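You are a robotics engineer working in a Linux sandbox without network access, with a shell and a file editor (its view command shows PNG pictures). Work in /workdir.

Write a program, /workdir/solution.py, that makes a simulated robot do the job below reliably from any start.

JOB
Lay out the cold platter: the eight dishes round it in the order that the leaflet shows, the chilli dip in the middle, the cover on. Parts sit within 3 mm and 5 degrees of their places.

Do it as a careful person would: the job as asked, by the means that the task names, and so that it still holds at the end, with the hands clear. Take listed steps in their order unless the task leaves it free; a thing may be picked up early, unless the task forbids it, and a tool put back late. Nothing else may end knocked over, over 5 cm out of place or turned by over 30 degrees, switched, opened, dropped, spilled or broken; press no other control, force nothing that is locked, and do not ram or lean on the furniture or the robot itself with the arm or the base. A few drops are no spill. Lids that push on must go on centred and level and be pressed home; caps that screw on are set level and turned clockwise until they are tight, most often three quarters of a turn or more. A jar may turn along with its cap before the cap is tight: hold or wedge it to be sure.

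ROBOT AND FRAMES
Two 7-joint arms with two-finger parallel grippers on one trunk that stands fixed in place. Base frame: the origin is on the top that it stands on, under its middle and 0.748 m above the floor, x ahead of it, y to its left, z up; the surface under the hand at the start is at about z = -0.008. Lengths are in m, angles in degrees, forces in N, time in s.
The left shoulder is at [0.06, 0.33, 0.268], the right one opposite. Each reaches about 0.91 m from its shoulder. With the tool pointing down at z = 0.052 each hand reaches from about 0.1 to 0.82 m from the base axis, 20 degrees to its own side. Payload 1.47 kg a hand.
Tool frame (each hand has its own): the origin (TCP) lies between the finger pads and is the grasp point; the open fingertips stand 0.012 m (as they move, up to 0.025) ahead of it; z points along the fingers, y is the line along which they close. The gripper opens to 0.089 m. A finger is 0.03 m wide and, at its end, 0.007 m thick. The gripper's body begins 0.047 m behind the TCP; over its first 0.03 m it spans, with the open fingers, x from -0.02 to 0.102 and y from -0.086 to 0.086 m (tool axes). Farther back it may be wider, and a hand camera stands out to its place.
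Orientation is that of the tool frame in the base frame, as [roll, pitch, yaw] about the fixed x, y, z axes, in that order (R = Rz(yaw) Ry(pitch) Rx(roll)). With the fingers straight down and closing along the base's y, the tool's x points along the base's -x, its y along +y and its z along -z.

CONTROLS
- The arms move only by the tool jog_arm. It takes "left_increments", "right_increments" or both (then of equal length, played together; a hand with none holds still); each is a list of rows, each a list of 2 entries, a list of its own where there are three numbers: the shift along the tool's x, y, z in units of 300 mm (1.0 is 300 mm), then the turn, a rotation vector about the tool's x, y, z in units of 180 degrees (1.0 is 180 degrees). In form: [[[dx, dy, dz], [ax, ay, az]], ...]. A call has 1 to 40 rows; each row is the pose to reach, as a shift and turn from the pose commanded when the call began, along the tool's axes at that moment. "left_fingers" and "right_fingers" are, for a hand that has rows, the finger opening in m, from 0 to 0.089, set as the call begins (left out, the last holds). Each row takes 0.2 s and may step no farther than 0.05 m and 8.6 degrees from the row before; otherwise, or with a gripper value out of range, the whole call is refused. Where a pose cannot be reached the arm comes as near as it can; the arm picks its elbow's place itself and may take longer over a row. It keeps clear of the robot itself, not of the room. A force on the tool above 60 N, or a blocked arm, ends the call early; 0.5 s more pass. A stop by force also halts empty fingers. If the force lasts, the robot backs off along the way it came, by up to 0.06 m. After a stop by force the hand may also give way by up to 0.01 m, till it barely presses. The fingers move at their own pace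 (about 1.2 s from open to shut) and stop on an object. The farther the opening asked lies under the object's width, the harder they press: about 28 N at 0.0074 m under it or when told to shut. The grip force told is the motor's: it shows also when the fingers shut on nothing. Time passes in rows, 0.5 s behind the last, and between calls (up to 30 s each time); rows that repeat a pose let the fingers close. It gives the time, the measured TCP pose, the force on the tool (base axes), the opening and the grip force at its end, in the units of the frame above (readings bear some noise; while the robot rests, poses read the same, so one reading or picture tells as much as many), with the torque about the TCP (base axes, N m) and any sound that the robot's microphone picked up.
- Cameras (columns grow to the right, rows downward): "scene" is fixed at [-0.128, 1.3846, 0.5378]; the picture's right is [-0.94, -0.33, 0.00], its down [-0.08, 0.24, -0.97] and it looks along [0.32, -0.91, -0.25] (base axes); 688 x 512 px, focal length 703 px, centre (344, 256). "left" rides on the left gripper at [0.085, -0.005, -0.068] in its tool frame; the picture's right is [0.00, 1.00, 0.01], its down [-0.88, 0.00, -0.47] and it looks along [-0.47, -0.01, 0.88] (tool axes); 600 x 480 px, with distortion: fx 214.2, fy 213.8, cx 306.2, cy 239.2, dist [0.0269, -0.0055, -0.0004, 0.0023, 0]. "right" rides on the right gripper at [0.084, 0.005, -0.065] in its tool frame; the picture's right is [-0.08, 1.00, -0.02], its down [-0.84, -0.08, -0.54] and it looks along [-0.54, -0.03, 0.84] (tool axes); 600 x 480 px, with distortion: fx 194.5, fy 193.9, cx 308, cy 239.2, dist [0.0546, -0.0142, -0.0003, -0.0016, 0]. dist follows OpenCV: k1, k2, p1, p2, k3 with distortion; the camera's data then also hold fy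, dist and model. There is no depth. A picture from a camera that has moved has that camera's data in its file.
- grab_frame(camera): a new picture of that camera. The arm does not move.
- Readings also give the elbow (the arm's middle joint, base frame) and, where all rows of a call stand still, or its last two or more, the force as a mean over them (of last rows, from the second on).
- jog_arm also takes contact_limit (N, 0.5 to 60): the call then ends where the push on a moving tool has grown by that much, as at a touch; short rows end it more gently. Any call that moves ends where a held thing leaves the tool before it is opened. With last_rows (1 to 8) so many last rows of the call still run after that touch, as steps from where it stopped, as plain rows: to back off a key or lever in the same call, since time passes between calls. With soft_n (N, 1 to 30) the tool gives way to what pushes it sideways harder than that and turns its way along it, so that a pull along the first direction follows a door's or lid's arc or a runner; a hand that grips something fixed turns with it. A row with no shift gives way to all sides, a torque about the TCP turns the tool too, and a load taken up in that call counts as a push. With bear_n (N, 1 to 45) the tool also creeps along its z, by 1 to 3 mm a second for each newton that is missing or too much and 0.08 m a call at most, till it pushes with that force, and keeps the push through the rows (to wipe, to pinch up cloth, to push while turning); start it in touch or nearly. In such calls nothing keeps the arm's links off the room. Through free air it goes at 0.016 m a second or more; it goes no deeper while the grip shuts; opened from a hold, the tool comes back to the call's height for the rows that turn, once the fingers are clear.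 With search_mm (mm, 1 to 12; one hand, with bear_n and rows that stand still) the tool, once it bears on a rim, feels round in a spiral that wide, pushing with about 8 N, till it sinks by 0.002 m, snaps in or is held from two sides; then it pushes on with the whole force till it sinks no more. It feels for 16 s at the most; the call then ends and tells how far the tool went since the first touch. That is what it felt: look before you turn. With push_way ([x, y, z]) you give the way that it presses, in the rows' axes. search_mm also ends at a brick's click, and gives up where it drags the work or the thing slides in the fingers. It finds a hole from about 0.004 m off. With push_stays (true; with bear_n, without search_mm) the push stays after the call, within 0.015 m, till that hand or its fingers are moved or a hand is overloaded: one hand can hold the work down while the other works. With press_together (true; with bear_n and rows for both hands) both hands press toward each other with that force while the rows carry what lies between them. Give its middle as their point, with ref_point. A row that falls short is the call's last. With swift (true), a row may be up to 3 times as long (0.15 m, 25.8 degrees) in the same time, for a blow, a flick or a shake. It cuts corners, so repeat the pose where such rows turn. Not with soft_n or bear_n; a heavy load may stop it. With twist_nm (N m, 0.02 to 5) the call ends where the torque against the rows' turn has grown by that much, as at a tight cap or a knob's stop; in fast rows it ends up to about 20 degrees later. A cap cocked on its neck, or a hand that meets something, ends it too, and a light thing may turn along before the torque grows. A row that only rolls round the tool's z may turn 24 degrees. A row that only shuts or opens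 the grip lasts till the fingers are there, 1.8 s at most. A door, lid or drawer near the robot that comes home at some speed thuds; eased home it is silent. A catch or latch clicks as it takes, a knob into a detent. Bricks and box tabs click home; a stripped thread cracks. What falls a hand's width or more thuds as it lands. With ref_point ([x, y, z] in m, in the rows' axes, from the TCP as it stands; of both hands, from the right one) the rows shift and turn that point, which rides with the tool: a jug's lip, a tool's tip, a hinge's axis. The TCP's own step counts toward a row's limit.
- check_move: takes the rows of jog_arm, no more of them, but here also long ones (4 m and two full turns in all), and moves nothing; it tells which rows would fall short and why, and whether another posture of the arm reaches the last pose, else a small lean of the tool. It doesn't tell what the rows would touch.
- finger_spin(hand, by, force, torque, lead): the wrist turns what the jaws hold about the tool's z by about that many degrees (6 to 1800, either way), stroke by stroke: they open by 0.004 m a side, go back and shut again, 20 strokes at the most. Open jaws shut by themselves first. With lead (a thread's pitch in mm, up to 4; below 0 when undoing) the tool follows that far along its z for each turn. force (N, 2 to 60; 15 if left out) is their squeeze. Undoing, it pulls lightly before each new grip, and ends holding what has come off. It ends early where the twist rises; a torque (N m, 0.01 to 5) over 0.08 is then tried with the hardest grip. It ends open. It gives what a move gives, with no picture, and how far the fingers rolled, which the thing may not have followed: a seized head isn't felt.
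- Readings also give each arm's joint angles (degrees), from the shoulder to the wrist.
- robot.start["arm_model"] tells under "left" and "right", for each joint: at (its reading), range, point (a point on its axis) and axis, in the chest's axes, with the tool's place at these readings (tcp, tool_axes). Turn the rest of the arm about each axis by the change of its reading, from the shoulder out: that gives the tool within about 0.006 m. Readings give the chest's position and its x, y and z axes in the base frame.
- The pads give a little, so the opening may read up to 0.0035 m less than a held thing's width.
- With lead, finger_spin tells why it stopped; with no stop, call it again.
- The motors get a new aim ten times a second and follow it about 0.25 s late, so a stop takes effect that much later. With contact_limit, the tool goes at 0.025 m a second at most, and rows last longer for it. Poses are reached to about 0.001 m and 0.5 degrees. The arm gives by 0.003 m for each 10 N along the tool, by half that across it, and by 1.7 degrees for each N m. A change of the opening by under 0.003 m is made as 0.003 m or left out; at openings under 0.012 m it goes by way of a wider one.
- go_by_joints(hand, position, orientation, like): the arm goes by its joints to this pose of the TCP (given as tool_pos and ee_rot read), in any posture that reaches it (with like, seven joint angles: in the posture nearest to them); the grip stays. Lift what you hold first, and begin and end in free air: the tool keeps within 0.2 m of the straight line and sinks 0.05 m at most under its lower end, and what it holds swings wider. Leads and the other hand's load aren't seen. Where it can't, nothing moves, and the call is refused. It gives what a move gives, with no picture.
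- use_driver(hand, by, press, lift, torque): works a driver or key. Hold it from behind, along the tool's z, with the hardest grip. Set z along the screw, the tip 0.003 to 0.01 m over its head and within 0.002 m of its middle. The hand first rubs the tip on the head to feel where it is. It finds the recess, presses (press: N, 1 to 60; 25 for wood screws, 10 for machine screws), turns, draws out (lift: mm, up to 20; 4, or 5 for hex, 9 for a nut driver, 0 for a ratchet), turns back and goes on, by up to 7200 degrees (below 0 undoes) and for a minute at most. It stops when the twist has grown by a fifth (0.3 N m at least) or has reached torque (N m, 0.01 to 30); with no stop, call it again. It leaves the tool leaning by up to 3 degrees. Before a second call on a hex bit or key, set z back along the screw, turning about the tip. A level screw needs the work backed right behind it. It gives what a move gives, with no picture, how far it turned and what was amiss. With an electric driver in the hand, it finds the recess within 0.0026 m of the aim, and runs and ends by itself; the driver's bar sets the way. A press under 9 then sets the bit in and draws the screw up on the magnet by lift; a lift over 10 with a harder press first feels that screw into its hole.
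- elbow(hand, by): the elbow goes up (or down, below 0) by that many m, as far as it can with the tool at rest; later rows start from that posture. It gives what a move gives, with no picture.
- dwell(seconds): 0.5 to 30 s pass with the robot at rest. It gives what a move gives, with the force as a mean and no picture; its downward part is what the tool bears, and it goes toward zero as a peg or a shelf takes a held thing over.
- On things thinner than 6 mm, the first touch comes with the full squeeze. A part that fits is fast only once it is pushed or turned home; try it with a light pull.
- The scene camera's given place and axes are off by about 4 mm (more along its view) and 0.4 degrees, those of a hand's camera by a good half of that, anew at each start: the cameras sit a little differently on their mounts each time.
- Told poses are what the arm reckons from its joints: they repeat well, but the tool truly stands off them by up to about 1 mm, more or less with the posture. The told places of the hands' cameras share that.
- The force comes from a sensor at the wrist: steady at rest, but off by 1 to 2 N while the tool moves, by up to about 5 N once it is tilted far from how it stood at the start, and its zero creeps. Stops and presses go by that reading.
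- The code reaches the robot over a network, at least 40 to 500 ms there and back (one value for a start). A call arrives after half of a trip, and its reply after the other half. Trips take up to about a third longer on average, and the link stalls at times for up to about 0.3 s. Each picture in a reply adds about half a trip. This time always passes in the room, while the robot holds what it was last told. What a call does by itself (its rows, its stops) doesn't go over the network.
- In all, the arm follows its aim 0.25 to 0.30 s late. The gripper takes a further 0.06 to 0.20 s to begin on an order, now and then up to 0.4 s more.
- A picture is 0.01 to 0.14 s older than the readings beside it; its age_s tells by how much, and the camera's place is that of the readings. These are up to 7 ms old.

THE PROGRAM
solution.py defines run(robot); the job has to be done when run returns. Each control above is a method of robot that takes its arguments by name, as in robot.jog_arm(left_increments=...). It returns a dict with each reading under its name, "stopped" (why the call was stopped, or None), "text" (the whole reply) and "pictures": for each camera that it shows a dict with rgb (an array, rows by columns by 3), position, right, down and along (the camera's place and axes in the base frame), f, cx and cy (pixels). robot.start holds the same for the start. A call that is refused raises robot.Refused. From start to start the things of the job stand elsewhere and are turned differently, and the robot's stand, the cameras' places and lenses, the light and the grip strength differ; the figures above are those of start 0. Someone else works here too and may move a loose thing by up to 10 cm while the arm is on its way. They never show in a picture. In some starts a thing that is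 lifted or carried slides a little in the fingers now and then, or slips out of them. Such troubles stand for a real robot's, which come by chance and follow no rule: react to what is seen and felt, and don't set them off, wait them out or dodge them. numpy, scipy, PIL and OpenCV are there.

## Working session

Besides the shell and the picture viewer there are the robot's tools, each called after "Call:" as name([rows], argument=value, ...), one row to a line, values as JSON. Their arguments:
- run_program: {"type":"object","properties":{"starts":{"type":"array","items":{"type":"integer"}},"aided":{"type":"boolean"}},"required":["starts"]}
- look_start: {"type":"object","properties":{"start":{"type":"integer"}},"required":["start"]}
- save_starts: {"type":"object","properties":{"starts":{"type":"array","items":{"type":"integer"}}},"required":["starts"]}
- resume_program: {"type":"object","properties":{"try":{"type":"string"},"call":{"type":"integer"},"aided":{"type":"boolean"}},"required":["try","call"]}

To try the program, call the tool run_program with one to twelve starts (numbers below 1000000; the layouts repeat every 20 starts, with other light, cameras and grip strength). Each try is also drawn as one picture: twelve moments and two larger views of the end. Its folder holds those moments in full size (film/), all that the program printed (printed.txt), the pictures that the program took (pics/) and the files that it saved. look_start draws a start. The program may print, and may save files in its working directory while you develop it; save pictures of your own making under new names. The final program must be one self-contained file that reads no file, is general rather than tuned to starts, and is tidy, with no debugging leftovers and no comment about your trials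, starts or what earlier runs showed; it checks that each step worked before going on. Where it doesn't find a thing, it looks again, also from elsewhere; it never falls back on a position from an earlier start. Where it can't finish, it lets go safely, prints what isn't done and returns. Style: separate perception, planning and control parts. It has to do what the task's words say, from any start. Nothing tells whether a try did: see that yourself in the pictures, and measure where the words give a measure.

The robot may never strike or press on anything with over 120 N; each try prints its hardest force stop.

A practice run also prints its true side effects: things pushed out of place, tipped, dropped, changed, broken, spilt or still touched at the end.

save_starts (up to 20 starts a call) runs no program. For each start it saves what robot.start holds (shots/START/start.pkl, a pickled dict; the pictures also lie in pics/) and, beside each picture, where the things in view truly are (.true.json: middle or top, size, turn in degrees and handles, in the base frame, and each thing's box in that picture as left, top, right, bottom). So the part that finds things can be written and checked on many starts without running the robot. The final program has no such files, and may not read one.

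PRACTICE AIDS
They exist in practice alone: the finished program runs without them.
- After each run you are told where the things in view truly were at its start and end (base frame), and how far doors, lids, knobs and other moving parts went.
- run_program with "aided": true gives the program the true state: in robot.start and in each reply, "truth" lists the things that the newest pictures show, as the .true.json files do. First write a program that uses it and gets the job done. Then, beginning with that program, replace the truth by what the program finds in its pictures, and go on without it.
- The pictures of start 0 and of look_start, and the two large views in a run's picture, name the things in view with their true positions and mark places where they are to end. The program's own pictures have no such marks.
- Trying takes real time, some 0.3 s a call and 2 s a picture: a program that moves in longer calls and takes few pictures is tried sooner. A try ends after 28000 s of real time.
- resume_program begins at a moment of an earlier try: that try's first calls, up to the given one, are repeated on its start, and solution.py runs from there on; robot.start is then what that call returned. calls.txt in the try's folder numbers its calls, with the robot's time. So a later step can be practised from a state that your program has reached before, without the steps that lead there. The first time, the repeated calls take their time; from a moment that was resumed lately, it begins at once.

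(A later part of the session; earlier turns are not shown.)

Call:
run_program(starts=[120,123,125,131,134,137], aided=true)

```text
start 120: the program ran to its end; ended at 750 s after 365 calls; force stops 0; side effects: none; picture: runs/020_start120/film.png
truly, at the start (base frame, m): lacquer platter middle [0.315, -0.247, 0.002], turned -90.0 degrees; roast pork dish middle [0.362, 0.14, 0.011], turned 78.0 degrees; cucumber dish middle [0.274, 0.059, 0.011], turned 33.0 degrees; tofu dish middle [0.463, 0.108, 0.011], turned 166.0 degrees; carrot dish middle [0.291, 0.152, 0.011], turned 140.0 degrees; black fungus dish middle [0.251, -0.033, 0.011], turned -106.0 degrees; pickled radish dish middle [0.433, 0.027, 0.011], turned -174.0 degrees; peanut dish middle [0.34, -0.055, 0.011], turned -146.0 degrees; red cabbage dish middle [0.419, -0.08, 0.011], turned 75.0 degrees; chilli dip pot middle [0.343, 0.062, 0.014], turned -61.0 degrees; platter cover middle [0.243, -0.542, 0.029], turned -153.0 degrees; cold platter leaflet middle [0.52, -0.56, 0.124], turned -99.0 degrees; brown tray middle [0.357, 0.042, -0.002], turned -100.0 degrees
truly, at the end (base frame, m): lacquer platter middle [0.315, -0.246, 0.002], turned -90.0 degrees; roast pork dish middle [0.316, -0.172, 0.015], turned 0.0 degrees; cucumber dish middle [0.368, -0.194, 0.015], turned -45.0 degrees; tofu dish middle [0.39, -0.246, 0.015], turned -90.0 degrees; carrot dish middle [0.369, -0.298, 0.015], turned -135.0 degrees; black fungus dish middle [0.315, -0.321, 0.015], turned -180.0 degrees; pickled radish dish middle [0.264, -0.3, 0.015], turned 136.0 degrees; peanut dish middle [0.242, -0.246, 0.015], turned 90.0 degrees; red cabbage dish middle [0.263, -0.194,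 0.015], turned 45.0 degrees; chilli dip pot middle [0.316, -0.246, 0.018], turned -122.0 degrees; platter cover middle [0.316, -0.246, 0.037], turned -110.0 degrees; cold platter leaflet middle [0.52, -0.56, 0.124], turned -99.0 degrees
OK [2.2 1.  0.6] clock 750 calls 365 cpu 44 black fungus: drop|peanut: drop|chilli dip: drop|cover: drop|platter is laid out and covered.

start 123: the program ran to its end; ended at 916 s after 477 calls; force stops 0; side effects: none; picture: runs/020_start123/film.png
truly, at the start (base frame, m): lacquer platter middle [0.271, -0.062, 0.004], turned -91.0 degrees; roast pork dish middle [0.224, 0.14, 0.013], turned -156.0 degrees; cucumber dish middle [0.393, 0.141, 0.013], turned 95.0 degrees; tofu dish middle [0.395, 0.321, 0.013], turned 172.0 degrees; carrot dish middle [0.223, 0.315, 0.013], turned 32.0 degrees; black fungus dish middle [0.24, 0.221, 0.013], turned 82.0 degrees; pickled radish dish middle [0.393, 0.224, 0.013], turned -47.0 degrees; peanut dish middle [0.311, 0.138, 0.013], turned 93.0 degrees; red cabbage dish middle [0.3, 0.321, 0.013], turned 117.0 degrees; chilli dip pot middle [0.323, 0.246, 0.016], turned -118.0 degrees; platter cover middle [0.291, -0.34, 0.031], turned -95.0 degrees; brown tray middle [0.314, 0.234, 0.001], turned -88.0 degrees; cold platter leaflet middle [0.579, -0.36, 0.127], turned -88.0 degrees
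truly, at the end (base frame, m): lacquer platter middle [0.272, -0.062, 0.004], turned -91.0 degrees; roast pork dish middle [0.22, -0.113, 0.017], turned 134.0 degrees; cucumber dish middle [0.2, -0.061, 0.017], turned 89.0 degrees; tofu dish middle [0.222, -0.011, 0.017], turned 44.0 degrees; carrot dish middle [0.273, 0.009, 0.017], turned -1.0 degrees; black fungus dish middle [0.324, -0.013, 0.017], turned -47.0 degrees; pickled radish dish middle [0.343, -0.064, 0.017], turned -92.0 degrees; peanut dish middle [0.322, -0.114, 0.017], turned -136.0 degrees; red cabbage dish middle [0.271, -0.134, 0.017], turned 179.0 degrees; chilli dip pot middle [0.272, -0.063, 0.02], turned 154.0 degrees; platter cover middle [0.272, -0.063, 0.039], turned -49.0 degrees
OK [1.2 1.  0.4] clock 916 calls 477 cpu 63 cucumber: drop|carrot: drop|peanut: drop|chilli dip: drop|cover: drop|cover: it slipped out of the fingers|platter is laid out and covered.

start 125: the program ran to its end; ended at 1345 s after 627 calls; force stops 0; side effects: none; picture: runs/020_start125/film.png
truly, at the start (base frame, m): lacquer platter middle [0.245, -0.08, 0.003], turned 24.0 degrees; roast pork dish middle [0.195, 0.199, 0.011], turned -70.0 degrees; cucumber dish middle [0.373, 0.385, 0.011], turned -49.0 degrees; tofu dish middle [0.282, 0.396, 0.011], turned -144.0 degrees; carrot dish middle [0.223, 0.29, 0.011], turned 34.0 degrees; black fungus dish middle [0.216, 0.379, 0.011], turned 36.0 degrees; pickled radish dish middle [0.378, 0.191, 0.011], turned -67.0 degrees; peanut dish middle [0.281, 0.198, 0.011], turned 79.0 degrees; red cabbage dish middle [0.384, 0.283, 0.011], turned 99.0 degrees; chilli dip pot middle [0.286, 0.303, 0.014], turned 166.0 degrees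; platter cover middle [0.255, -0.417, 0.028], turned -170.0 degrees; brown tray middle [0.29, 0.285, 0.0], turned -91.0 degrees; cold platter leaflet middle [0.525, -0.333, 0.126], turned -96.0 degrees
truly, at the end (base frame, m): lacquer platter middle [0.246, -0.082, 0.003], turned 24.0 degrees; roast pork dish middle [0.31, -0.106, 0.015], turned -111.0 degrees; cucumber dish middle [0.274, -0.145, 0.015], turned -156.0 degrees; tofu dish middle [0.222, -0.146, 0.015], turned 159.0 degrees; carrot dish middle [0.183, -0.11, 0.015], turned 114.0 degrees; black fungus dish middle [0.181, -0.057, 0.015], turned 69.0 degrees; pickled radish dish middle [0.219, -0.019, 0.015], turned 24.0 degrees; peanut dish middle [0.27, -0.018, 0.015], turned -21.0 degrees; red cabbage dish middle [0.309, -0.054, 0.015], turned -66.0 degrees; chilli dip pot middle [0.256, 0.106, 0.01], turned -167.0 degrees; platter cover middle [0.255, -0.417, 0.028], turned -170.0 degrees
FAIL [335.1 180.    7.9] clock 1345 calls 627 cpu 104 cucumber: drop|tofu: drop|black fungus: drop|red cabbage: drop|red cabbage: there is no room for the fingers|chilli dip: drop|Stopped: the chilli dip can't be found. Not in place: chilli dip, cover.

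start 131: the program ran to its end; ended at 795 s after 424 calls; force stops 0; side effects: none; picture: runs/020_start131/film.png
truly, at the start (base frame, m): lacquer platter middle [0.327, 0.003, 0.003], turned -87.0 degrees; roast pork dish middle [0.243, 0.206, 0.012], turned -71.0 degrees; cucumber dish middle [0.41, 0.198, 0.012], turned 66.0 degrees; tofu dish middle [0.385, 0.395, 0.012], turned -177.0 degrees; carrot dish middle [0.323, 0.202, 0.012], turned 82.0 degrees; black fungus dish middle [0.235, 0.293, 0.012], turned -48.0 degrees; pickled radish dish middle [0.223, 0.4, 0.012], turned 153.0 degrees; peanut dish middle [0.411, 0.303, 0.012], turned -49.0 degrees; red cabbage dish middle [0.299, 0.393, 0.012], turned -113.0 degrees; chilli dip pot middle [0.336, 0.304, 0.015], turned 63.0 degrees; platter cover middle [0.332, -0.304, 0.031], turned -47.0 degrees; cold platter leaflet middle [0.613, -0.105, 0.125], turned -81.0 degrees; brown tray middle [0.322, 0.304, -0.001], turned -83.0 degrees
truly, at the end (base frame, m): lacquer platter middle [0.327, 0.002, 0.003], turned -88.0 degrees; roast pork dish middle [0.33, -0.075, 0.017], turned -178.0 degrees; cucumber dish middle [0.275, -0.055, 0.017], turned 138.0 degrees; tofu dish middle [0.25, -0.002, 0.017], turned 93.0 degrees; carrot dish middle [0.27, 0.054, 0.017], turned 48.0 degrees; black fungus dish middle [0.325, 0.079, 0.017], turned 2.0 degrees; pickled radish dish middle [0.38, 0.06, 0.017], turned -42.0 degrees; peanut dish middle [0.404, 0.005, 0.017], turned -88.0 degrees; red cabbage dish middle [0.385, -0.05, 0.017], turned -133.0 degrees; chilli dip pot middle [0.327, 0.002, 0.02], turned 10.0 degrees; platter cover middle [0.327, 0.002, 0.04], turned -3.0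 degrees; red mooncake box inner wall middle [0.049, -0.482, -0.146], turned to 0.0 degrees (shut 90.0, open 0.0)
truly, parts that move: red mooncake box inner wall turns from 90 (shut) to 0 (open) degrees: 0 at the start, 0 to 0 on the way, 0 at the end
OK [2.  1.  0.1] clock 795 calls 424 cpu 49 carrot: drop|red cabbage: drop|chilli dip: drop|cover: drop|platter is laid out and covered.

start 134: the program ran to its end; ended at 943 s after 468 calls; force stops 0; side effects: none; picture: runs/020_start134/film.png
truly, at the start (base frame, m): lacquer platter middle [0.309, -0.053, 0.005], turned 50.0 degrees; roast pork dish middle [0.299, 0.417, 0.013], turned -143.0 degrees; cucumber dish middle [0.38, 0.406, 0.013], turned -54.0 degrees; tofu dish middle [0.382, 0.224, 0.013], turned -85.0 degrees; carrot dish middle [0.479, 0.303, 0.013], turned 40.0 degrees; black fungus dish middle [0.47, 0.218, 0.013], turned 131.0 degrees; pickled radish dish middle [0.312, 0.326, 0.013], turned -174.0 degrees; peanut dish middle [0.466, 0.41, 0.013], turned 14.0 degrees; red cabbage dish middle [0.305, 0.234, 0.013], turned -106.0 degrees; chilli dip pot middle [0.4, 0.313, 0.017], turned -7.0 degrees; platter cover middle [0.286, -0.376, 0.031], turned 170.0 degrees; brown tray middle [0.388, 0.309, 0.002], turned -91.0 degrees; cold platter leaflet middle [0.566, -0.316, 0.128], turned -102.0 degrees
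truly, at the end (base frame, m): lacquer platter middle [0.309, -0.053, 0.005], turned 50.0 degrees; roast pork dish middle [0.333, 0.269, 0.027], turned 179.0 degrees; cucumber dish middle [0.38, 0.406, 0.013], turned -54.0 degrees; tofu dish middle [0.405, 0.087, 0.01], turned -45.0 degrees; carrot dish middle [0.479, 0.303, 0.013], turned 40.0 degrees; black fungus dish middle [0.47, 0.218, 0.013], turned 131.0 degrees; pickled radish dish middle [0.19, 0.12, 0.023], turned -126.0 degrees; peanut dish middle [0.466, 0.41, 0.013], turned 14.0 degrees; red cabbage dish middle [0.233, 0.08, 0.01], turned 158.0 degrees; chilli dip pot middle [0.4, 0.313, 0.017], turned -7.0 degrees; platter cover middle [0.286, -0.376, 0.031], turned 170.0 degrees
FAIL [425.  180.   10.1] clock 943 calls 468 cpu 95 roast pork: drop|roast pork: there is no room for the fingers|roast pork: the fingers didn't close on it properly|roast pork: it isn't where it was|roast pork: there is no room for the fingers|roast pork: there is no room for the fingers|roast pork: there is no room for the fingers|red cabbage: drop|tofu: drop|red cabbage: there is no room for the fingers|Stopped: the roast pork won't go into its place. Not in place: roast pork, cucumber, tofu,

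start 137: the program ran to its end; ended at 786 s after 352 calls; force stops 0; side effects: none; picture: runs/020_start137/film.png
truly, at the start (base frame, m): lacquer platter middle [0.32, -0.052, 0.006], turned 2.0 degrees; roast pork dish middle [0.314, 0.252, 0.014], turned 163.0 degrees; cucumber dish middle [0.39, 0.352, 0.014], turned 25.0 degrees; tofu dish middle [0.468, 0.257, 0.014], turned -105.0 degrees; carrot dish middle [0.49, 0.328, 0.014], turned 70.0 degrees; black fungus dish middle [0.298, 0.345, 0.014], turned 79.0 degrees; pickled radish dish middle [0.477, 0.14, 0.014], turned 149.0 degrees; peanut dish middle [0.382, 0.149, 0.014], turned -82.0 degrees; red cabbage dish middle [0.3, 0.154, 0.014], turned -134.0 degrees; chilli dip pot middle [0.384, 0.235, 0.017], turned 85.0 degrees; platter cover middle [0.283, -0.403, 0.032], turned 68.0 degrees; brown tray middle [0.389, 0.247, 0.002], turned -94.0 degrees; cold platter leaflet middle [0.588, -0.38, 0.128], turned -92.0 degrees
truly, at the end (base frame, m): lacquer platter middle [0.32, -0.052, 0.006], turned 2.0 degrees; roast pork dish middle [0.248, -0.055, 0.018], turned 92.0 degrees; cucumber dish middle [0.268, -0.004, 0.018], turned 47.0 degrees; tofu dish middle [0.318, 0.019, 0.018], turned 2.0 degrees; carrot dish middle [0.37, 0.0, 0.018], turned -43.0 degrees; black fungus dish middle [0.391, -0.05, 0.018], turned -88.0 degrees; pickled radish dish middle [0.373, -0.1, 0.018], turned -133.0 degrees; peanut dish middle [0.323, -0.124, 0.018], turned -178.0 degrees; red cabbage dish middle [0.271, -0.105, 0.018], turned 137.0 degrees; chilli dip pot middle [0.352, 0.126, 0.022], turned -99.0 degrees; platter cover middle [0.283, -0.403, 0.032], turned 68.0 degrees
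FAIL [352.9 170.    8.3] clock 786 calls 352 cpu 76 red cabbage: drop|chilli dip: drop|Stopped: the chilli dip can't be found. Not in place: chilli dip, cover.
```

```bash
cd /workdir && ls && ls src dev runs | head -80 && wc -l src/*.py
```

```text
dev
pics
runs
shots
solution.py
src
start0
dev:
base.py
build.sh
cam.py
collect.py
data.py
data2.py
drops.py
ed.py
layouts.py
lint.py
mkcal.py
mkresume.py
mont.py
odd.sh
pre.py
reach.py
resume.py
shapes0.py
t_col.py
t_ghost.py
t_held.py
tr.sh
wrap.py

runs:
002_start7
003_start7
004_start7
005_start0
005_start12
005_start18
005_start2
005_start4
005_start5
005_start6
005_start9
007_start16
008_start7
009_start100
009_start101
009_start102
009_start103
009_start104
009_start105
010_start102
010_start104
010_start106
010_start108
010_start109
010_start110
010_start111
010_start112
011_start12
012_start112
013_start102
013_start104
013_start106
013_start112
014_start108
014_start109
014_start110
014_start111
014_start113
014_start114
014_start115
014_start116
014_start117
014_start118
014_start119
015_start108
015_start116
015_start118
016_start121
017_start121
017_start127
017_start129
018_start127
019_start121
020_start120
  100 src/a_geometry.py
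  207 src/b_shapes.py
  248 src/c1_view.py
  163 src/c2_find.py
  225 src/c3_scene.py
  323 src/d_planning.py
  163 src/e_control.py
  370 src/f_job.py
 1799 total
```

```bash
cd /workdir && cat src/a_geometry.py src/b_shapes.py src/c1_view.py
```

```text
"""Lay out the cold platter: eight dishes as on the leaflet, the dip, the cover.

The file has five parts: geometry, shapes, perception, planning and control,
followed by the job itself. A pose is a 4 x 4 matrix in the base frame; lengths
are in metres and angles in degrees.
"""
import contextlib
import copy
import itertools
from dataclasses import dataclass, replace

import cv2
import numpy as np
from scipy.optimize import least_squares, linear_sum_assignment
from scipy.spatial import ConvexHull
from scipy.spatial.transform import Rotation

# =============================================================================
# Geometry
# =============================================================================

UP = np.array([0.0, 0.0, 1.0])


def wrap(angle):
    return (angle + 180.0) % 360.0 - 180.0


def unit(vectors):
    return vectors / np.maximum(np.linalg.norm(vectors, axis=-1, keepdims=True), 1e-12)


def heading(angle):
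    """Level unit vector(s) at the given azimuth."""
    angle = np.radians(angle)
    return np.stack([np.cos(angle), np.sin(angle), np.zeros_like(angle)], axis=-1)


def azimuth(vector):
    return float(np.degrees(np.arctan2(vector[1], vector[0])))


def make_pose(position=(0, 0, 0), turn=(0, 0, 0)):
    """Pose from a position and a rotation vector."""
    pose = np.eye(4)
    pose[:3, :3] = cv2.Rodrigues(np.radians(np.array(turn, float)))[0]
    pose[:3, 3] = position
    return pose


def level_pose(position, yaw):
    return make_pose(position, (0, 0, yaw))


def inverse(pose):
    return np.linalg.inv(pose)


def apply(pose, points):
    return np.asarray(points) @ pose[:3, :3].T + pose[:3, 3]


def shifted(pose, shift):
    return make_pose(shift) @ pose


def at_height(pose, z):
    return shifted(pose, UP * (z - pose[2, 3]))


def turned_about(pose, point, turn):
    return make_pose(point, turn) @ make_pose(-np.asarray(point)) @ pose


def turn_of(pose):
    return Rotation.from_matrix(pose[:3, :3]).as_rotvec(degrees=True)


def yaw_of(pose):
    """Turn about the vertical of a pose whose z axis points roughly up."""
    return azimuth((pose[0, 0] + pose[1, 1], pose[1, 0] - pose[0, 1]))


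def tilt_of(pose):
    return float(np.degrees(np.arccos(np.clip(pose[2, 2], -1.0, 1.0))))


def level_distance(a, b):
    return float(np.linalg.norm(a[:2, 3] - b[:2, 3]))


def grid(*axes):
    """All combinations of the axes' values, one to a row."""
    return np.stack(np.meshgrid(*axes, indexing="ij"), axis=-1).reshape(-1, len(axes)).astype(float)


def circle(radius, z, count):
    return heading(np.arange(count) * 360.0 / count) * radius + UP * z



# =============================================================================
# Shapes
#
# Each shape's origin lies under its middle, on the surface that it stands on.
# The pieces of the platter set share one scale, which is measured at the start.
# =============================================================================


@dataclass
class Line:
    """Points on a stripe, or (with no width) on the border of a patch, that is high in a colour channel."""
    points: np.ndarray
    across: np.ndarray
    along: np.ndarray
    channel: str
    width: float = 0.0
    contrast: float = 0.08
    walled: bool = False    # it is the top of a wall of its own colour
    behind: tuple = ()      # convex bodies of the same shape that may hide it

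    def part(self, chosen):
        return replace(self, points=self.points[chosen], across=self.across[chosen], along=self.along[chosen])

    def moved(self, pose):
        turn = pose[:3, :3].T
        return replace(self, points=apply(pose, self.points), across=self.across @ turn, along=self.along @ turn)


def level_line(points, across, channel, **looks):
    return Line(points, across, np.cross(UP, across), channel, **looks)


def ring_line(radius, z, count, channel, **looks):
    return level_line(circle(radius, z, count), circle(1, 0, count), channel, **looks)


def contour_arcs(rings, eye):
    """For each ring of a round body, the arc that forms the body's contour as seen from the eye."""
    spans = [np.sum((ring.points - eye) * ring.across, axis=1) / (eye[2] - ring.points[:, 2]) for ring in rings]
    return [ring.part(np.argmax(spans, axis=0) == index) for index, ring in enumerate(rings)]


@dataclass(eq=False)
class Hold:
    """A place for the fingertips on a shape; they close along the y axis of its frame."""
    frame: np.ndarray
    width: float
    seats: bool     # the piece can be put into its seat when held here


class Shape:
    """An upright prism, as far as collisions go."""
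    yaws = np.zeros(1)      # the turns that look different
    base = None             # the border of a white wall's lower end
    seating_pitches = (0,)  # how the tool may lean while it seats the piece
    held = False

    def __init__(self, outline, height):
        self.outline, self.height = outline, height
        self.body = np.vstack([outline, outline + UP * height])
        self.radius = float(np.linalg.norm(outline, axis=1).max())
        self.top, self.middle = UP * height, UP * height / 2
        self.surface = np.vstack([outline + UP * z for z in np.arange(0, height, 0.006)] +
                                 [outline * share + self.top for share in np.arange(1, 0, -0.006 / self.radius)])
        self.round = len(self.yaws) == 1

    def lines(self, eye):
        """The lines that an eye, given in the shape's frame, can see."""
        lines = [self.rim] if unit(eye - self.top)[2] > 0.2 else []
        if self.held:
            lines.append(self.base.part(np.sum(unit(eye - self.base.points) * self.base.across, axis=1) > 0.2))
        return lines

    def scan_lines(self, eye):
        """Fewer lines, and only such as stay in place when the eye moves."""
        return [line.part(slice(None, None, 2)) for line in self.lines(eye)]


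class Dish(Shape):
    """A fan-shaped white dish. Its y axis points from the flat end to the arc."""
    yaws = np.arange(0, 360, 6.0)

    def __init__(self, scale):
        arc = heading(90 + np.linspace(-18, 18, 17))
        side = np.array([0.0263, 0, 0]) + np.outer(np.linspace(-0.026, 0.018, 13), heading(67.5))
        rim = np.vstack([side, 0.1001 * arc - (0, 0.0722, 0), side[::-1] * (-1, 1, 1),
                         grid(np.linspace(-0.011, 0.011, 7), [-0.028], [0])]) * scale
        out = np.vstack([[heading(-22.5)] * 13, arc, [heading(202.5)] * 13, [heading(-90.0)] * 7])
        super().__init__(rim + 0.0014 * out, 0.0296 * scale)
        self.rim = level_line(rim + self.top, out, "white", width=0.0028 * scale, walled=True)
        self.food = np.vstack([rim * share for share in np.linspace(0.15, 0.7, 6)]) + 0.87 * self.top
        self.base = level_line(rim, out, "white")
        # A seated dish stands only a little above the platter's wall, which limits how deep it can be gripped.
        tips = self.top - UP * (0.018 * scale - 0.004)
        self.holds = [Hold(level_pose(tips, yaw), 0.0585 * scale, True) for yaw in (0, 180)]
        self.holds += [Hold(level_pose(tips + (0, 0.016, 0), yaw), 0.072 * scale, False) for yaw in (90, 270)]


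class Pot(Shape):
    """The round pot of chilli dip, with a blue rim."""

    def __init__(self, scale):
        super().__init__(circle(0.0288 * scale, 0, 48), 0.036 * scale)
        self.rim = ring_line(0.0274 * scale, self.height, 48, "blue", width=0.003, contrast=0.06)
        self.base = ring_line(0.0253 * scale, 0, 48, "white")
        self.holds = [Hold(level_pose(UP * 0.02 * scale, yaw), 0.0575 * scale, True) for yaw in range(0, 360, 15)]


class Cover(Shape):
    """The clear cover, with a thin gold ring at its foot and a black knob."""
    seating_pitches = (0, -15, 15)

    def __init__(self, scale):
        super().__init__(circle(0.11 * scale, 0, 120), 0.049 * scale)
        self.foot = ring_line(0.1097 * scale, 0.002 * scale, 72, "dark", width=0.0015, contrast=0.04)
        self.shoulder = ring_line(0.108 * scale, 0.042 * scale, 72, "dark", contrast=0.04)
        self.knob = [ring_line(r * scale, z * scale, 32, "dark") for r, z in ((0.0124, 0.0705), (0.0116, 0.0497))]
        self.surface = np.vstack([self.surface, circle(0.013 * scale, 0.0735 * scale, 12)])
        self.holds = [Hold(level_pose(UP * 0.054 * scale, yaw), 0.026 * scale, True) for yaw in range(0, 360, 15)]

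    def lines(self, eye):
        shoulder, foot = contour_arcs([self.shoulder, self.foot], eye)
        return [shoulder, self.foot if self.held else foot] + contour_arcs(self.knob, eye)

    def scan_lines(self, eye):
        return contour_arcs([self.shoulder, self.foot], eye) + [self.knob[0]]


class Platter(Shape):
    """The dark platter, with gold ribs between its eight pockets, and the pieces seated in it."""
    yaws = np.arange(-22.5, 22.5, 2.5)

    def __init__(self, scale):
        super().__init__(circle(0.1125 * scale, 0, 120), 0.02 * scale)
        self.scale = scale
        self.hub_height, self.hub_span = 0.0157 * scale, 0.0585 * scale
        self.surface = np.vstack([circle(r * scale, self.hub_height, 120) for r in np.arange(0.03, 0.115, 0.005)] +
                                 [circle(0.105 * scale, self.height, 120)])
        angles, radii = grid(np.arange(22.5, 360, 45), np.linspace(0.05, 0.094, 8)).T
        ribs = (heading(angles) * radii[:, None] + UP * 0.0144) * scale
        self.ribs = level_line(ribs, heading(angles + 90), "gold", width=0.003 * scale, contrast=0.05)
        self.rings = [ring_line(r * scale, z * scale, 90, "dark") for r, z in ((0.1056, 0.018), (0.1118, 0.008))]
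        self.centre_seat = make_pose(UP * 0.0084 * scale)
        self.load = []      # (shape, seat) of each piece that is in

    def pocket(self, index):
        """Seat of a dish; the pockets count clockwise."""
        return self.centre_seat @ level_pose((0, 0, 0), -45.0 * index) @ make_pose((0, 0.0722 * self.scale, 0))

    def lines(self, eye):
        bodies = tuple(apply(seat, shape.body) for shape, seat in self.load)
        arcs = [arc.part(np.sum((arc.points - eye) * arc.across, axis=1) > -0.01)
                for arc in contour_arcs(self.rings, eye)]
        own = [replace(line, behind=bodies) for line in [self.ribs] + arcs]
        return own + [shape.rim.part(slice(None, None, 2)).moved(seat) for shape, seat in self.load]

    def scan_lines(self, eye):
        return super().scan_lines(UP)


class Leaflet(Shape):
    """The leaflet on its easel. Its y axis points away from the reader."""
    yaws = np.arange(0, 360, 4.0)
    SHEET = make_pose((0, -0.0965, 0), (63, 0, 0))
    PLAN = (0.101, 0.049, 0.034, 0.0365)    # the picture "from above": middle and half axes on the sheet
    PICTURES = (PLAN, (-0.1, 0.052, 0.039, 0.039), (-0.15, 0.133, 0.03, 0.029), (-0.05, 0.134, 0.046, 0.036),
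                (0.05, 0.133, 0.028, 0.029), (-0.15, 0.218, 0.03, 0.028), (-0.05, 0.218, 0.03, 0.028),
                (0.046, 0.218, 0.03, 0.028), (0.141, 0.218, 0.031, 0.028))

    def __init__(self):
        super().__init__(grid((-0.21, 0.21), (-0.0965, 0.0965), [0]), 0.265)
        self.body = np.vstack([self.outline, apply(self.SHEET, grid((-0.21, 0.21), [0.297], [0]))])
        self.faces = ConvexHull(self.body).equations
        self.top = self.middle = self.on_picture(self.PLAN, np.zeros(3))
        self.marks = [self.border(picture) for picture in self.PICTURES]
        for points, across in ((grid(np.linspace(-0.19, 0.19, 16), (0.008, 0.1), [0]), (0, 1, 0)),
                               (grid((-0.2, 0.001, 0.202), np.linspace(0.02, 0.09, 6), [0]), (1, 0, 0))):
            rule = level_line(points, np.tile(across, (len(points), 1)), "dark", width=0.001, contrast=0.02)
            self.marks.append(rule.moved(self.SHEET))

    def on_picture(self, picture, points):
        """Points of the unit disc, laid on one of the round pictures."""
        return apply(self.SHEET, points * (*picture[2:], 0) + (*picture[:2], 0))

    def border(self, picture):
        ring = ring_line(1, 0, 48 if picture == self.PLAN else 12, "dark")
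        return replace(ring.moved(self.SHEET), points=self.on_picture(picture, ring.points))

    def lines(self, eye):
        return self.marks


def tip_reach(opening):
    """How far the fingertips stand ahead of the TCP; their linkage swings on an arc."""
    return np.sqrt(0.055 ** 2 - (opening / 2 - 0.009) ** 2) - 0.03


def gripper_parts(opening):
    """Convex parts of the gripper in the tool frame: fingertip, finger and knuckle of each side, and the palm."""
    tip, y = tip_reach(opening), opening / 2
    side = [grid((-0.016, 0.016), (y, y + 0.007), (tip, tip - 0.012)),
            grid((-0.016, 0.016), (y, y + 0.013), (tip - 0.011, tip - 0.06)),
            np.vstack([grid((-0.017, 0.017), span, [z]) for span, z in
                       (((y, y + 0.017), tip - 0.04), ((y, y + 0.035), tip - 0.065), ((0.02, 0.07), -0.075))])]
    return side + [part * (1, -1, 1) for part in side] + [grid((-0.035, 0.035), (-0.06, 0.06), (-0.052, -0.07))]

# =============================================================================
# Perception: pictures, and fitting a shape's lines to them
# =============================================================================

CHANNELS = {
    "white": lambda rgb: rgb.min(axis=2),
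    "dark": lambda rgb: -rgb.min(axis=2),
    "gold": lambda rgb: rgb[..., 1] - rgb[..., 2],
    "blue": lambda rgb: rgb[..., 2] - 0.75 * rgb[..., 1] - 0.25 * rgb[..., 0],
}
PROFILE_STEP = 0.5      # pixels between the samples across a line
THINNEST_LINE = 1.1     # blur leaves no line with a half width under this many pixels


class View:
    """A hand camera's picture, with the tool's pose and the part that the gripper hides."""

    def __init__(self, picture, mount, opening, correction):
        rgb = cv2.GaussianBlur(np.asarray(picture["rgb"], np.float32), (0, 0), 0.6)
        bright = rgb.min(axis=2) >= np.percentile(rgb.min(axis=2), 75)
        self.rgb = rgb / np.maximum(np.median(rgb[bright], axis=0), 1.0).astype(np.float32)
        self.size = np.array(rgb.shape[1::-1])
        self.focal = np.array([picture["f"], picture.get("fy", picture["f"])])
        self.centre = np.array([picture["cx"], picture["cy"]])
        self.distortion = np.array(picture.get("dist", np.zeros(5)), float)
        self.told = self.camera_pose(picture)
        self.tool = self.told @ inverse(mount)
        self.opening = opening
        self._channels = {}
        self.correct(correction)

    @staticmethod
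    def camera_pose(picture):
        pose = make_pose(picture["position"])
        axes = np.column_stack([picture["right"], picture["down"], picture["along"]])
        pose[:3, :3] = Rotation.from_matrix(axes).as_matrix()
        return pose

    def correct(self, correction):
        """Take the camera's true place on its mount into account."""
        self.pose = self.told @ correction
        self.eye = self.pose[:3, 3]
        self.gripper = self.silhouette([apply(self.tool, part) for part in gripper_parts(self.opening)])

    def project(self, points, pose=None):
        pose = self.pose if pose is None else pose
        local = (points - pose[:3, 3]) @ pose[:3, :3]
        depth = np.maximum(local[..., 2], 1e-3)
        x, y = local[..., 0] / depth, local[..., 1] / depth
        k1, k2, p1, p2, k3 = self.distortion
        r2 = x * x + y * y
        corner = np.sum((self.size / 2 / self.focal) ** 2)
        inside, r2 = r2 < corner, np.minimum(r2, corner)
        gain = 1 + r2 * (k1 + r2 * (k2 + r2 * k3))
        u = x * gain + inside * (2 * p1 * x * y + p2 * (r2 + 2 * x * x))
        v = y * gain + inside * (2 * p2 * x * y + p1 * (r2 + 2 * y * y))
        return np.stack([u, v], axis=-1) * self.focal + self.centre

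    def on_plane(self, pixels, height):
        """Where the rays of pixels meet a level plane; rays that miss it end far away."""
        matrix = np.array([[self.focal[0], 0, self.centre[0]], [0, self.focal[1], self.centre[1]], [0, 0, 1]])
        flat = cv2.undistortPoints(np.array(pixels, float).reshape(-1, 1, 2), matrix, self.distortion)[:, 0]
        rays = np.column_stack([flat, np.ones(len(flat))]) @ self.pose[:3, :3].T
        return self.eye + rays * ((self.eye[2] - height) / np.maximum(-rays[:, 2:], 1e-3))

    def silhouette(self, bodies):
        """Mask of the pixels that convex bodies, given by their points, cover."""
        mask = np.zeros(self.size[::-1], np.uint8)
        for points in bodies:
            pixels = np.clip(self.project(points), -5000, 5000).round().astype(np.int32)
            cv2.fillConvexPoly(mask, cv2.convexHull(pixels), 1)
        return cv2.dilate(mask, np.ones((3, 3), np.uint8))

    def shows(self, pixels, hidden=None):
        """Which pixels lie in the picture and outside a mask (the gripper's if none is given)."""
        hidden = self.gripper if hidden is None else hidden
        inside = np.all((pixels >= 2) & (pixels < self.size - 3), axis=-1)
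        index = np.clip(pixels, 0, self.size - 1).round().astype(int)
        return inside & (hidden[index[..., 1], index[..., 0]] == 0)

    def channel(self, name):
        if name not in self._channels:
            self._channels[name] = np.ascontiguousarray(CHANNELS[name](self.rgb))
        return self._channels[name]

    def pixels_per_metre(self, point):
        return self.focal[0] / max((point - self.eye) @ self.pose[:3, 2], 0.05)


def sample(image, pixels):
    """An image's values at a two-dimensional array of pixels."""
    return cv2.remap(image, pixels.astype(np.float32), None, cv2.INTER_LINEAR, borderMode=cv2.BORDER_REPLICATE)


@dataclass
class Edges:
    """Places on a shape where a view should show an edge, and the edge strength across each."""
    view: View
    points: np.ndarray      # in the shape's frame
    pixels: np.ndarray
    normals: np.ndarray
    sides: np.ndarray       # which edge of a stripe each place is; 0 on a border
    weights: np.ndarray
    strength: np.ndarray    # one row for each place, centred on it

    def offsets(self, pose, camera=None):
        """How far along their normals the places lie with the shape at a pose."""
        return np.sum((self.view.project(apply(pose, self.points), camera) - self.pixels) * self.normals, axis=1)

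    def peaks(self, around, window):
        """Offset and strength of the strongest edge near each given offset."""
        count = self.strength.shape[1]
        offsets = (np.arange(count) - count // 2) * PROFILE_STEP
        before, here, after = self.strength[:, :-2], self.strength[:, 1:-1], self.strength[:, 2:]
        near = np.abs(offsets[1:-1] - np.reshape(around, (-1, 1))) <= window
        heights = np.where(near & (here > before) & (here >= after), np.maximum(here, 0), 0)
        at = np.arange(len(here)), heights.argmax(axis=1)
        bend = np.minimum(before[at] - 2 * here[at] + after[at], -1e-6)
        fraction = np.clip((before[at] - after[at]) / (2 * bend), -1, 1)
        return offsets[1:-1][at[1]] + fraction * PROFILE_STEP, heights[at]


def probe(view, line, pose, reach, hidden=None):
    """Measure the edges of a line up to reach pixels aside; None if it is out of sight."""
    points = apply(pose, line.points)
    across, along = line.across @ pose[:3, :3].T, line.along @ pose[:3, :3].T
    pixels = view.project(points)
    seen = view.shows(pixels, hidden)
    if seen.sum() < 2:
        return None
    normals = unit(view.project(points + 1e-4 * along) - pixels)[:, ::-1] * (1, -1)
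    stretch = np.sum((view.project(points + 1e-4 * across) - pixels) * normals, axis=1) / 1e-4
    normals *= np.where(stretch < 0, -1, 1)[:, None]
    half = np.maximum(np.abs(stretch) * line.width / 2, THINNEST_LINE) * (line.width > 0)
    # Where a rim's wall is in sight, the edge between the two is faint.
    facing = np.clip(np.sum(unit(view.eye - points) * across, axis=1) / 0.3, -1, 1) * line.walled
    steps = np.arange(-int(reach / PROFILE_STEP) - 2, int(reach / PROFILE_STEP) + 3) * PROFILE_STEP
    sides = (1, -1) if line.width else (1,)
    strength, weights = [], []
    for side in sides:
        offsets = side * half[seen, None] + steps
        profile = sample(view.channel(line.channel), pixels[seen, None] + offsets[..., None] * normals[seen, None])
        fall = side * (profile[:, :-4] - profile[:, 4:])
        strength.append(np.maximum(fall / (np.abs(fall) + line.contrast), -0.2))
        weights.append(1 - 0.6 * side * facing[seen])
    repeated = (np.tile(values[seen], (len(sides), 1)) for values in (line.points, pixels, normals))
    return Edges(view, *repeated, np.repeat(sides, seen.sum()) * (line.width > 0), np.concatenate(weights),
                 np.vstack(strength))


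@dataclass
class Fit:
    pose: np.ndarray
    score: float = 0.0      # mean edge strength on the lines in sight, up to 1
    shares: tuple = (0.0,)  # of the lines, that each view has in sight
    scores: tuple = (0.0,)  # in each view

    def good_views(self):
        return sum(share > 0.6 and score > 0.38 for share, score in zip(self.shares, self.scores))


def best_step(strength, weights, slopes):
    """The step, in units of the search's spread, that puts the most places on edges."""
    random = np.random.default_rng(0)
    rows, middle = np.arange(len(strength)), strength.shape[1] // 2
    best = np.zeros((1, slopes.shape[1]))
    for width in (1.0, 0.4, 0.15):
        slack = int(0.3 * width * np.median(np.linalg.norm(slopes, axis=1)) / PROFILE_STEP)
        widened = cv2.dilate(strength, np.ones((1, 2 * slack + 1), np.uint8))
        steps = np.repeat(best, 1200 // len(best), axis=0)
        steps = np.vstack([best, steps + random.uniform(-width, width, steps.shape)])
        columns = np.clip((steps @ slopes.T / PROFILE_STEP).round().astype(int) + middle, 0, 2 * middle)
        scores = widened[rows, columns] @ weights / weights.sum() - 0.01 * np.sum(steps ** 2, axis=1)
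        best = np.vstack([steps[np.argsort(-scores)[:11]], np.zeros(slopes.shape[1])])
    return best[0]


def shape_edges(view, shape, pose, reach, blockers=()):
    """The edges of a shape's lines in a view, and the share of the lines that is in sight."""
    front = view.gripper | view.silhouette(blockers)
    found, expected = [], 0
    for line in shape.lines(apply(inverse(pose), view.eye)):
        hidden = front | view.silhouette([apply(pose, body) for body in line.behind]) if line.behind else front
        found.append(probe(view, line, pose, reach, hidden))
        expected += len(line.points) * (2 if line.width else 1)
    found = [edges for edges in found if edges]
    return found, sum(len(edges.points) for edges in found) / max(expected, 1)


def fit_pose(views, shape, pose, spread, blockers=(), axes=None):
    """Move a pose so that a shape's lines lie on the edges in the views.

    spread holds how far the pose may be off: three shifts along and three turns about the axes (the pose's
    own if none are given), the turns round the shape's top. blockers are convex bodies in front of the shape.
    """
    axes = pose[:3, :3] if axes is None else axes
    spread = np.array(spread, float) * (1, 1, 1, 1, 1, not shape.round)
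    free = np.flatnonzero(spread)

    def moved(start, step):
        change = np.zeros(6)
        change[free] = step * spread[free]
        return shifted(turned_about(start, apply(start, shape.top), axes @ change[3:]), axes @ change[:3])

    fit = Fit(pose)
    for share in (1.0, 0.3, 0.0, 0.0):
        scale = max(view.pixels_per_metre(apply(pose, shape.top)) for view in views)
        reach = 4 + 1.5 * share * scale * (spread[:3].max() + shape.radius * np.radians(spread[3:].max()))
        found, shares = zip(*(shape_edges(view, shape, pose, reach, blockers) for view in views))
        found = sum(found, [])
        if max(shares) < 0.15:
            return Fit(pose)
        # A step's last entry is the width that blur adds to the stripes.
        nudged = [moved(pose, 1e-3 * step) for step in np.eye(len(free))]
        slopes = [np.column_stack([edges.offsets(other) / 1e-3 for other in nudged] + [0.3 * edges.sides])
                  for edges in found]
        all_slopes = np.vstack(slopes)
        weights = np.concatenate([edges.weights for edges in found])
        step = np.zeros(len(free) + 1)
        if share:
            strength = np.vstack([edges.strength for edges in found])
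            step[:-1] = share * best_step(strength, weights, share * all_slopes[:, :-1])
        offsets, heights = np.hstack([edges.peaks(slope @ step, 2.0) for edges, slope in zip(found, slopes)])
        for tolerance in (1.5, 0.9, 0.6, 0.6):
            trust = weights * heights ** 2 / (1 + ((all_slopes @ step - offsets) / tolerance) ** 2)
            weighted = all_slopes.T * trust
            step = np.linalg.solve(weighted @ all_slopes + 0.5 * np.eye(len(step)), weighted @ offsets)
        pose = moved(pose, step[:-1])
        agreement = heights * np.exp(-0.5 * ((all_slopes @ step - offsets) / (0.6 + 0.0003 * scale)) ** 2)
        in_view = [weights * np.concatenate([np.full(len(edges.points), edges.view is view) for edges in found])
                   for view in views]
        score, *scores = (float(part @ agreement / max(part.sum(), 1)) for part in [weights] + in_view)
        fit = Fit(pose, score, shares, tuple(scores))
    return fit


def fit_held(view, shape, pose):
    """Fit a piece between the fingers, which don't hide it and which keep it from moving sideways."""
    view, shape = copy.copy(view), copy.copy(shape)
    view.gripper, shape.held = np.zeros_like(view.gripper), True
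    axes = view.tool[:3, :3]
    fits = [fit_pose([view], shape, pose, (0.003, 0.0012, 0.002, 0.7, 2, 1.5), axes=axes)]
    for aside, pitch in grid((-0.007, 0, 0.007), (-7, 0, 7)):
        slid = shifted(turned_about(pose, apply(pose, shape.top), pitch * axes[:, 1]), axes @ (aside, 0, 0.003))
        fits.append(fit_pose([view], shape, slid, (0.005, 0.0015, 0.005, 1, 5, 2), axes=axes))
    return max(fits, key=lambda fit: fit.score + 0.01 * (fit is fits[0]))
```

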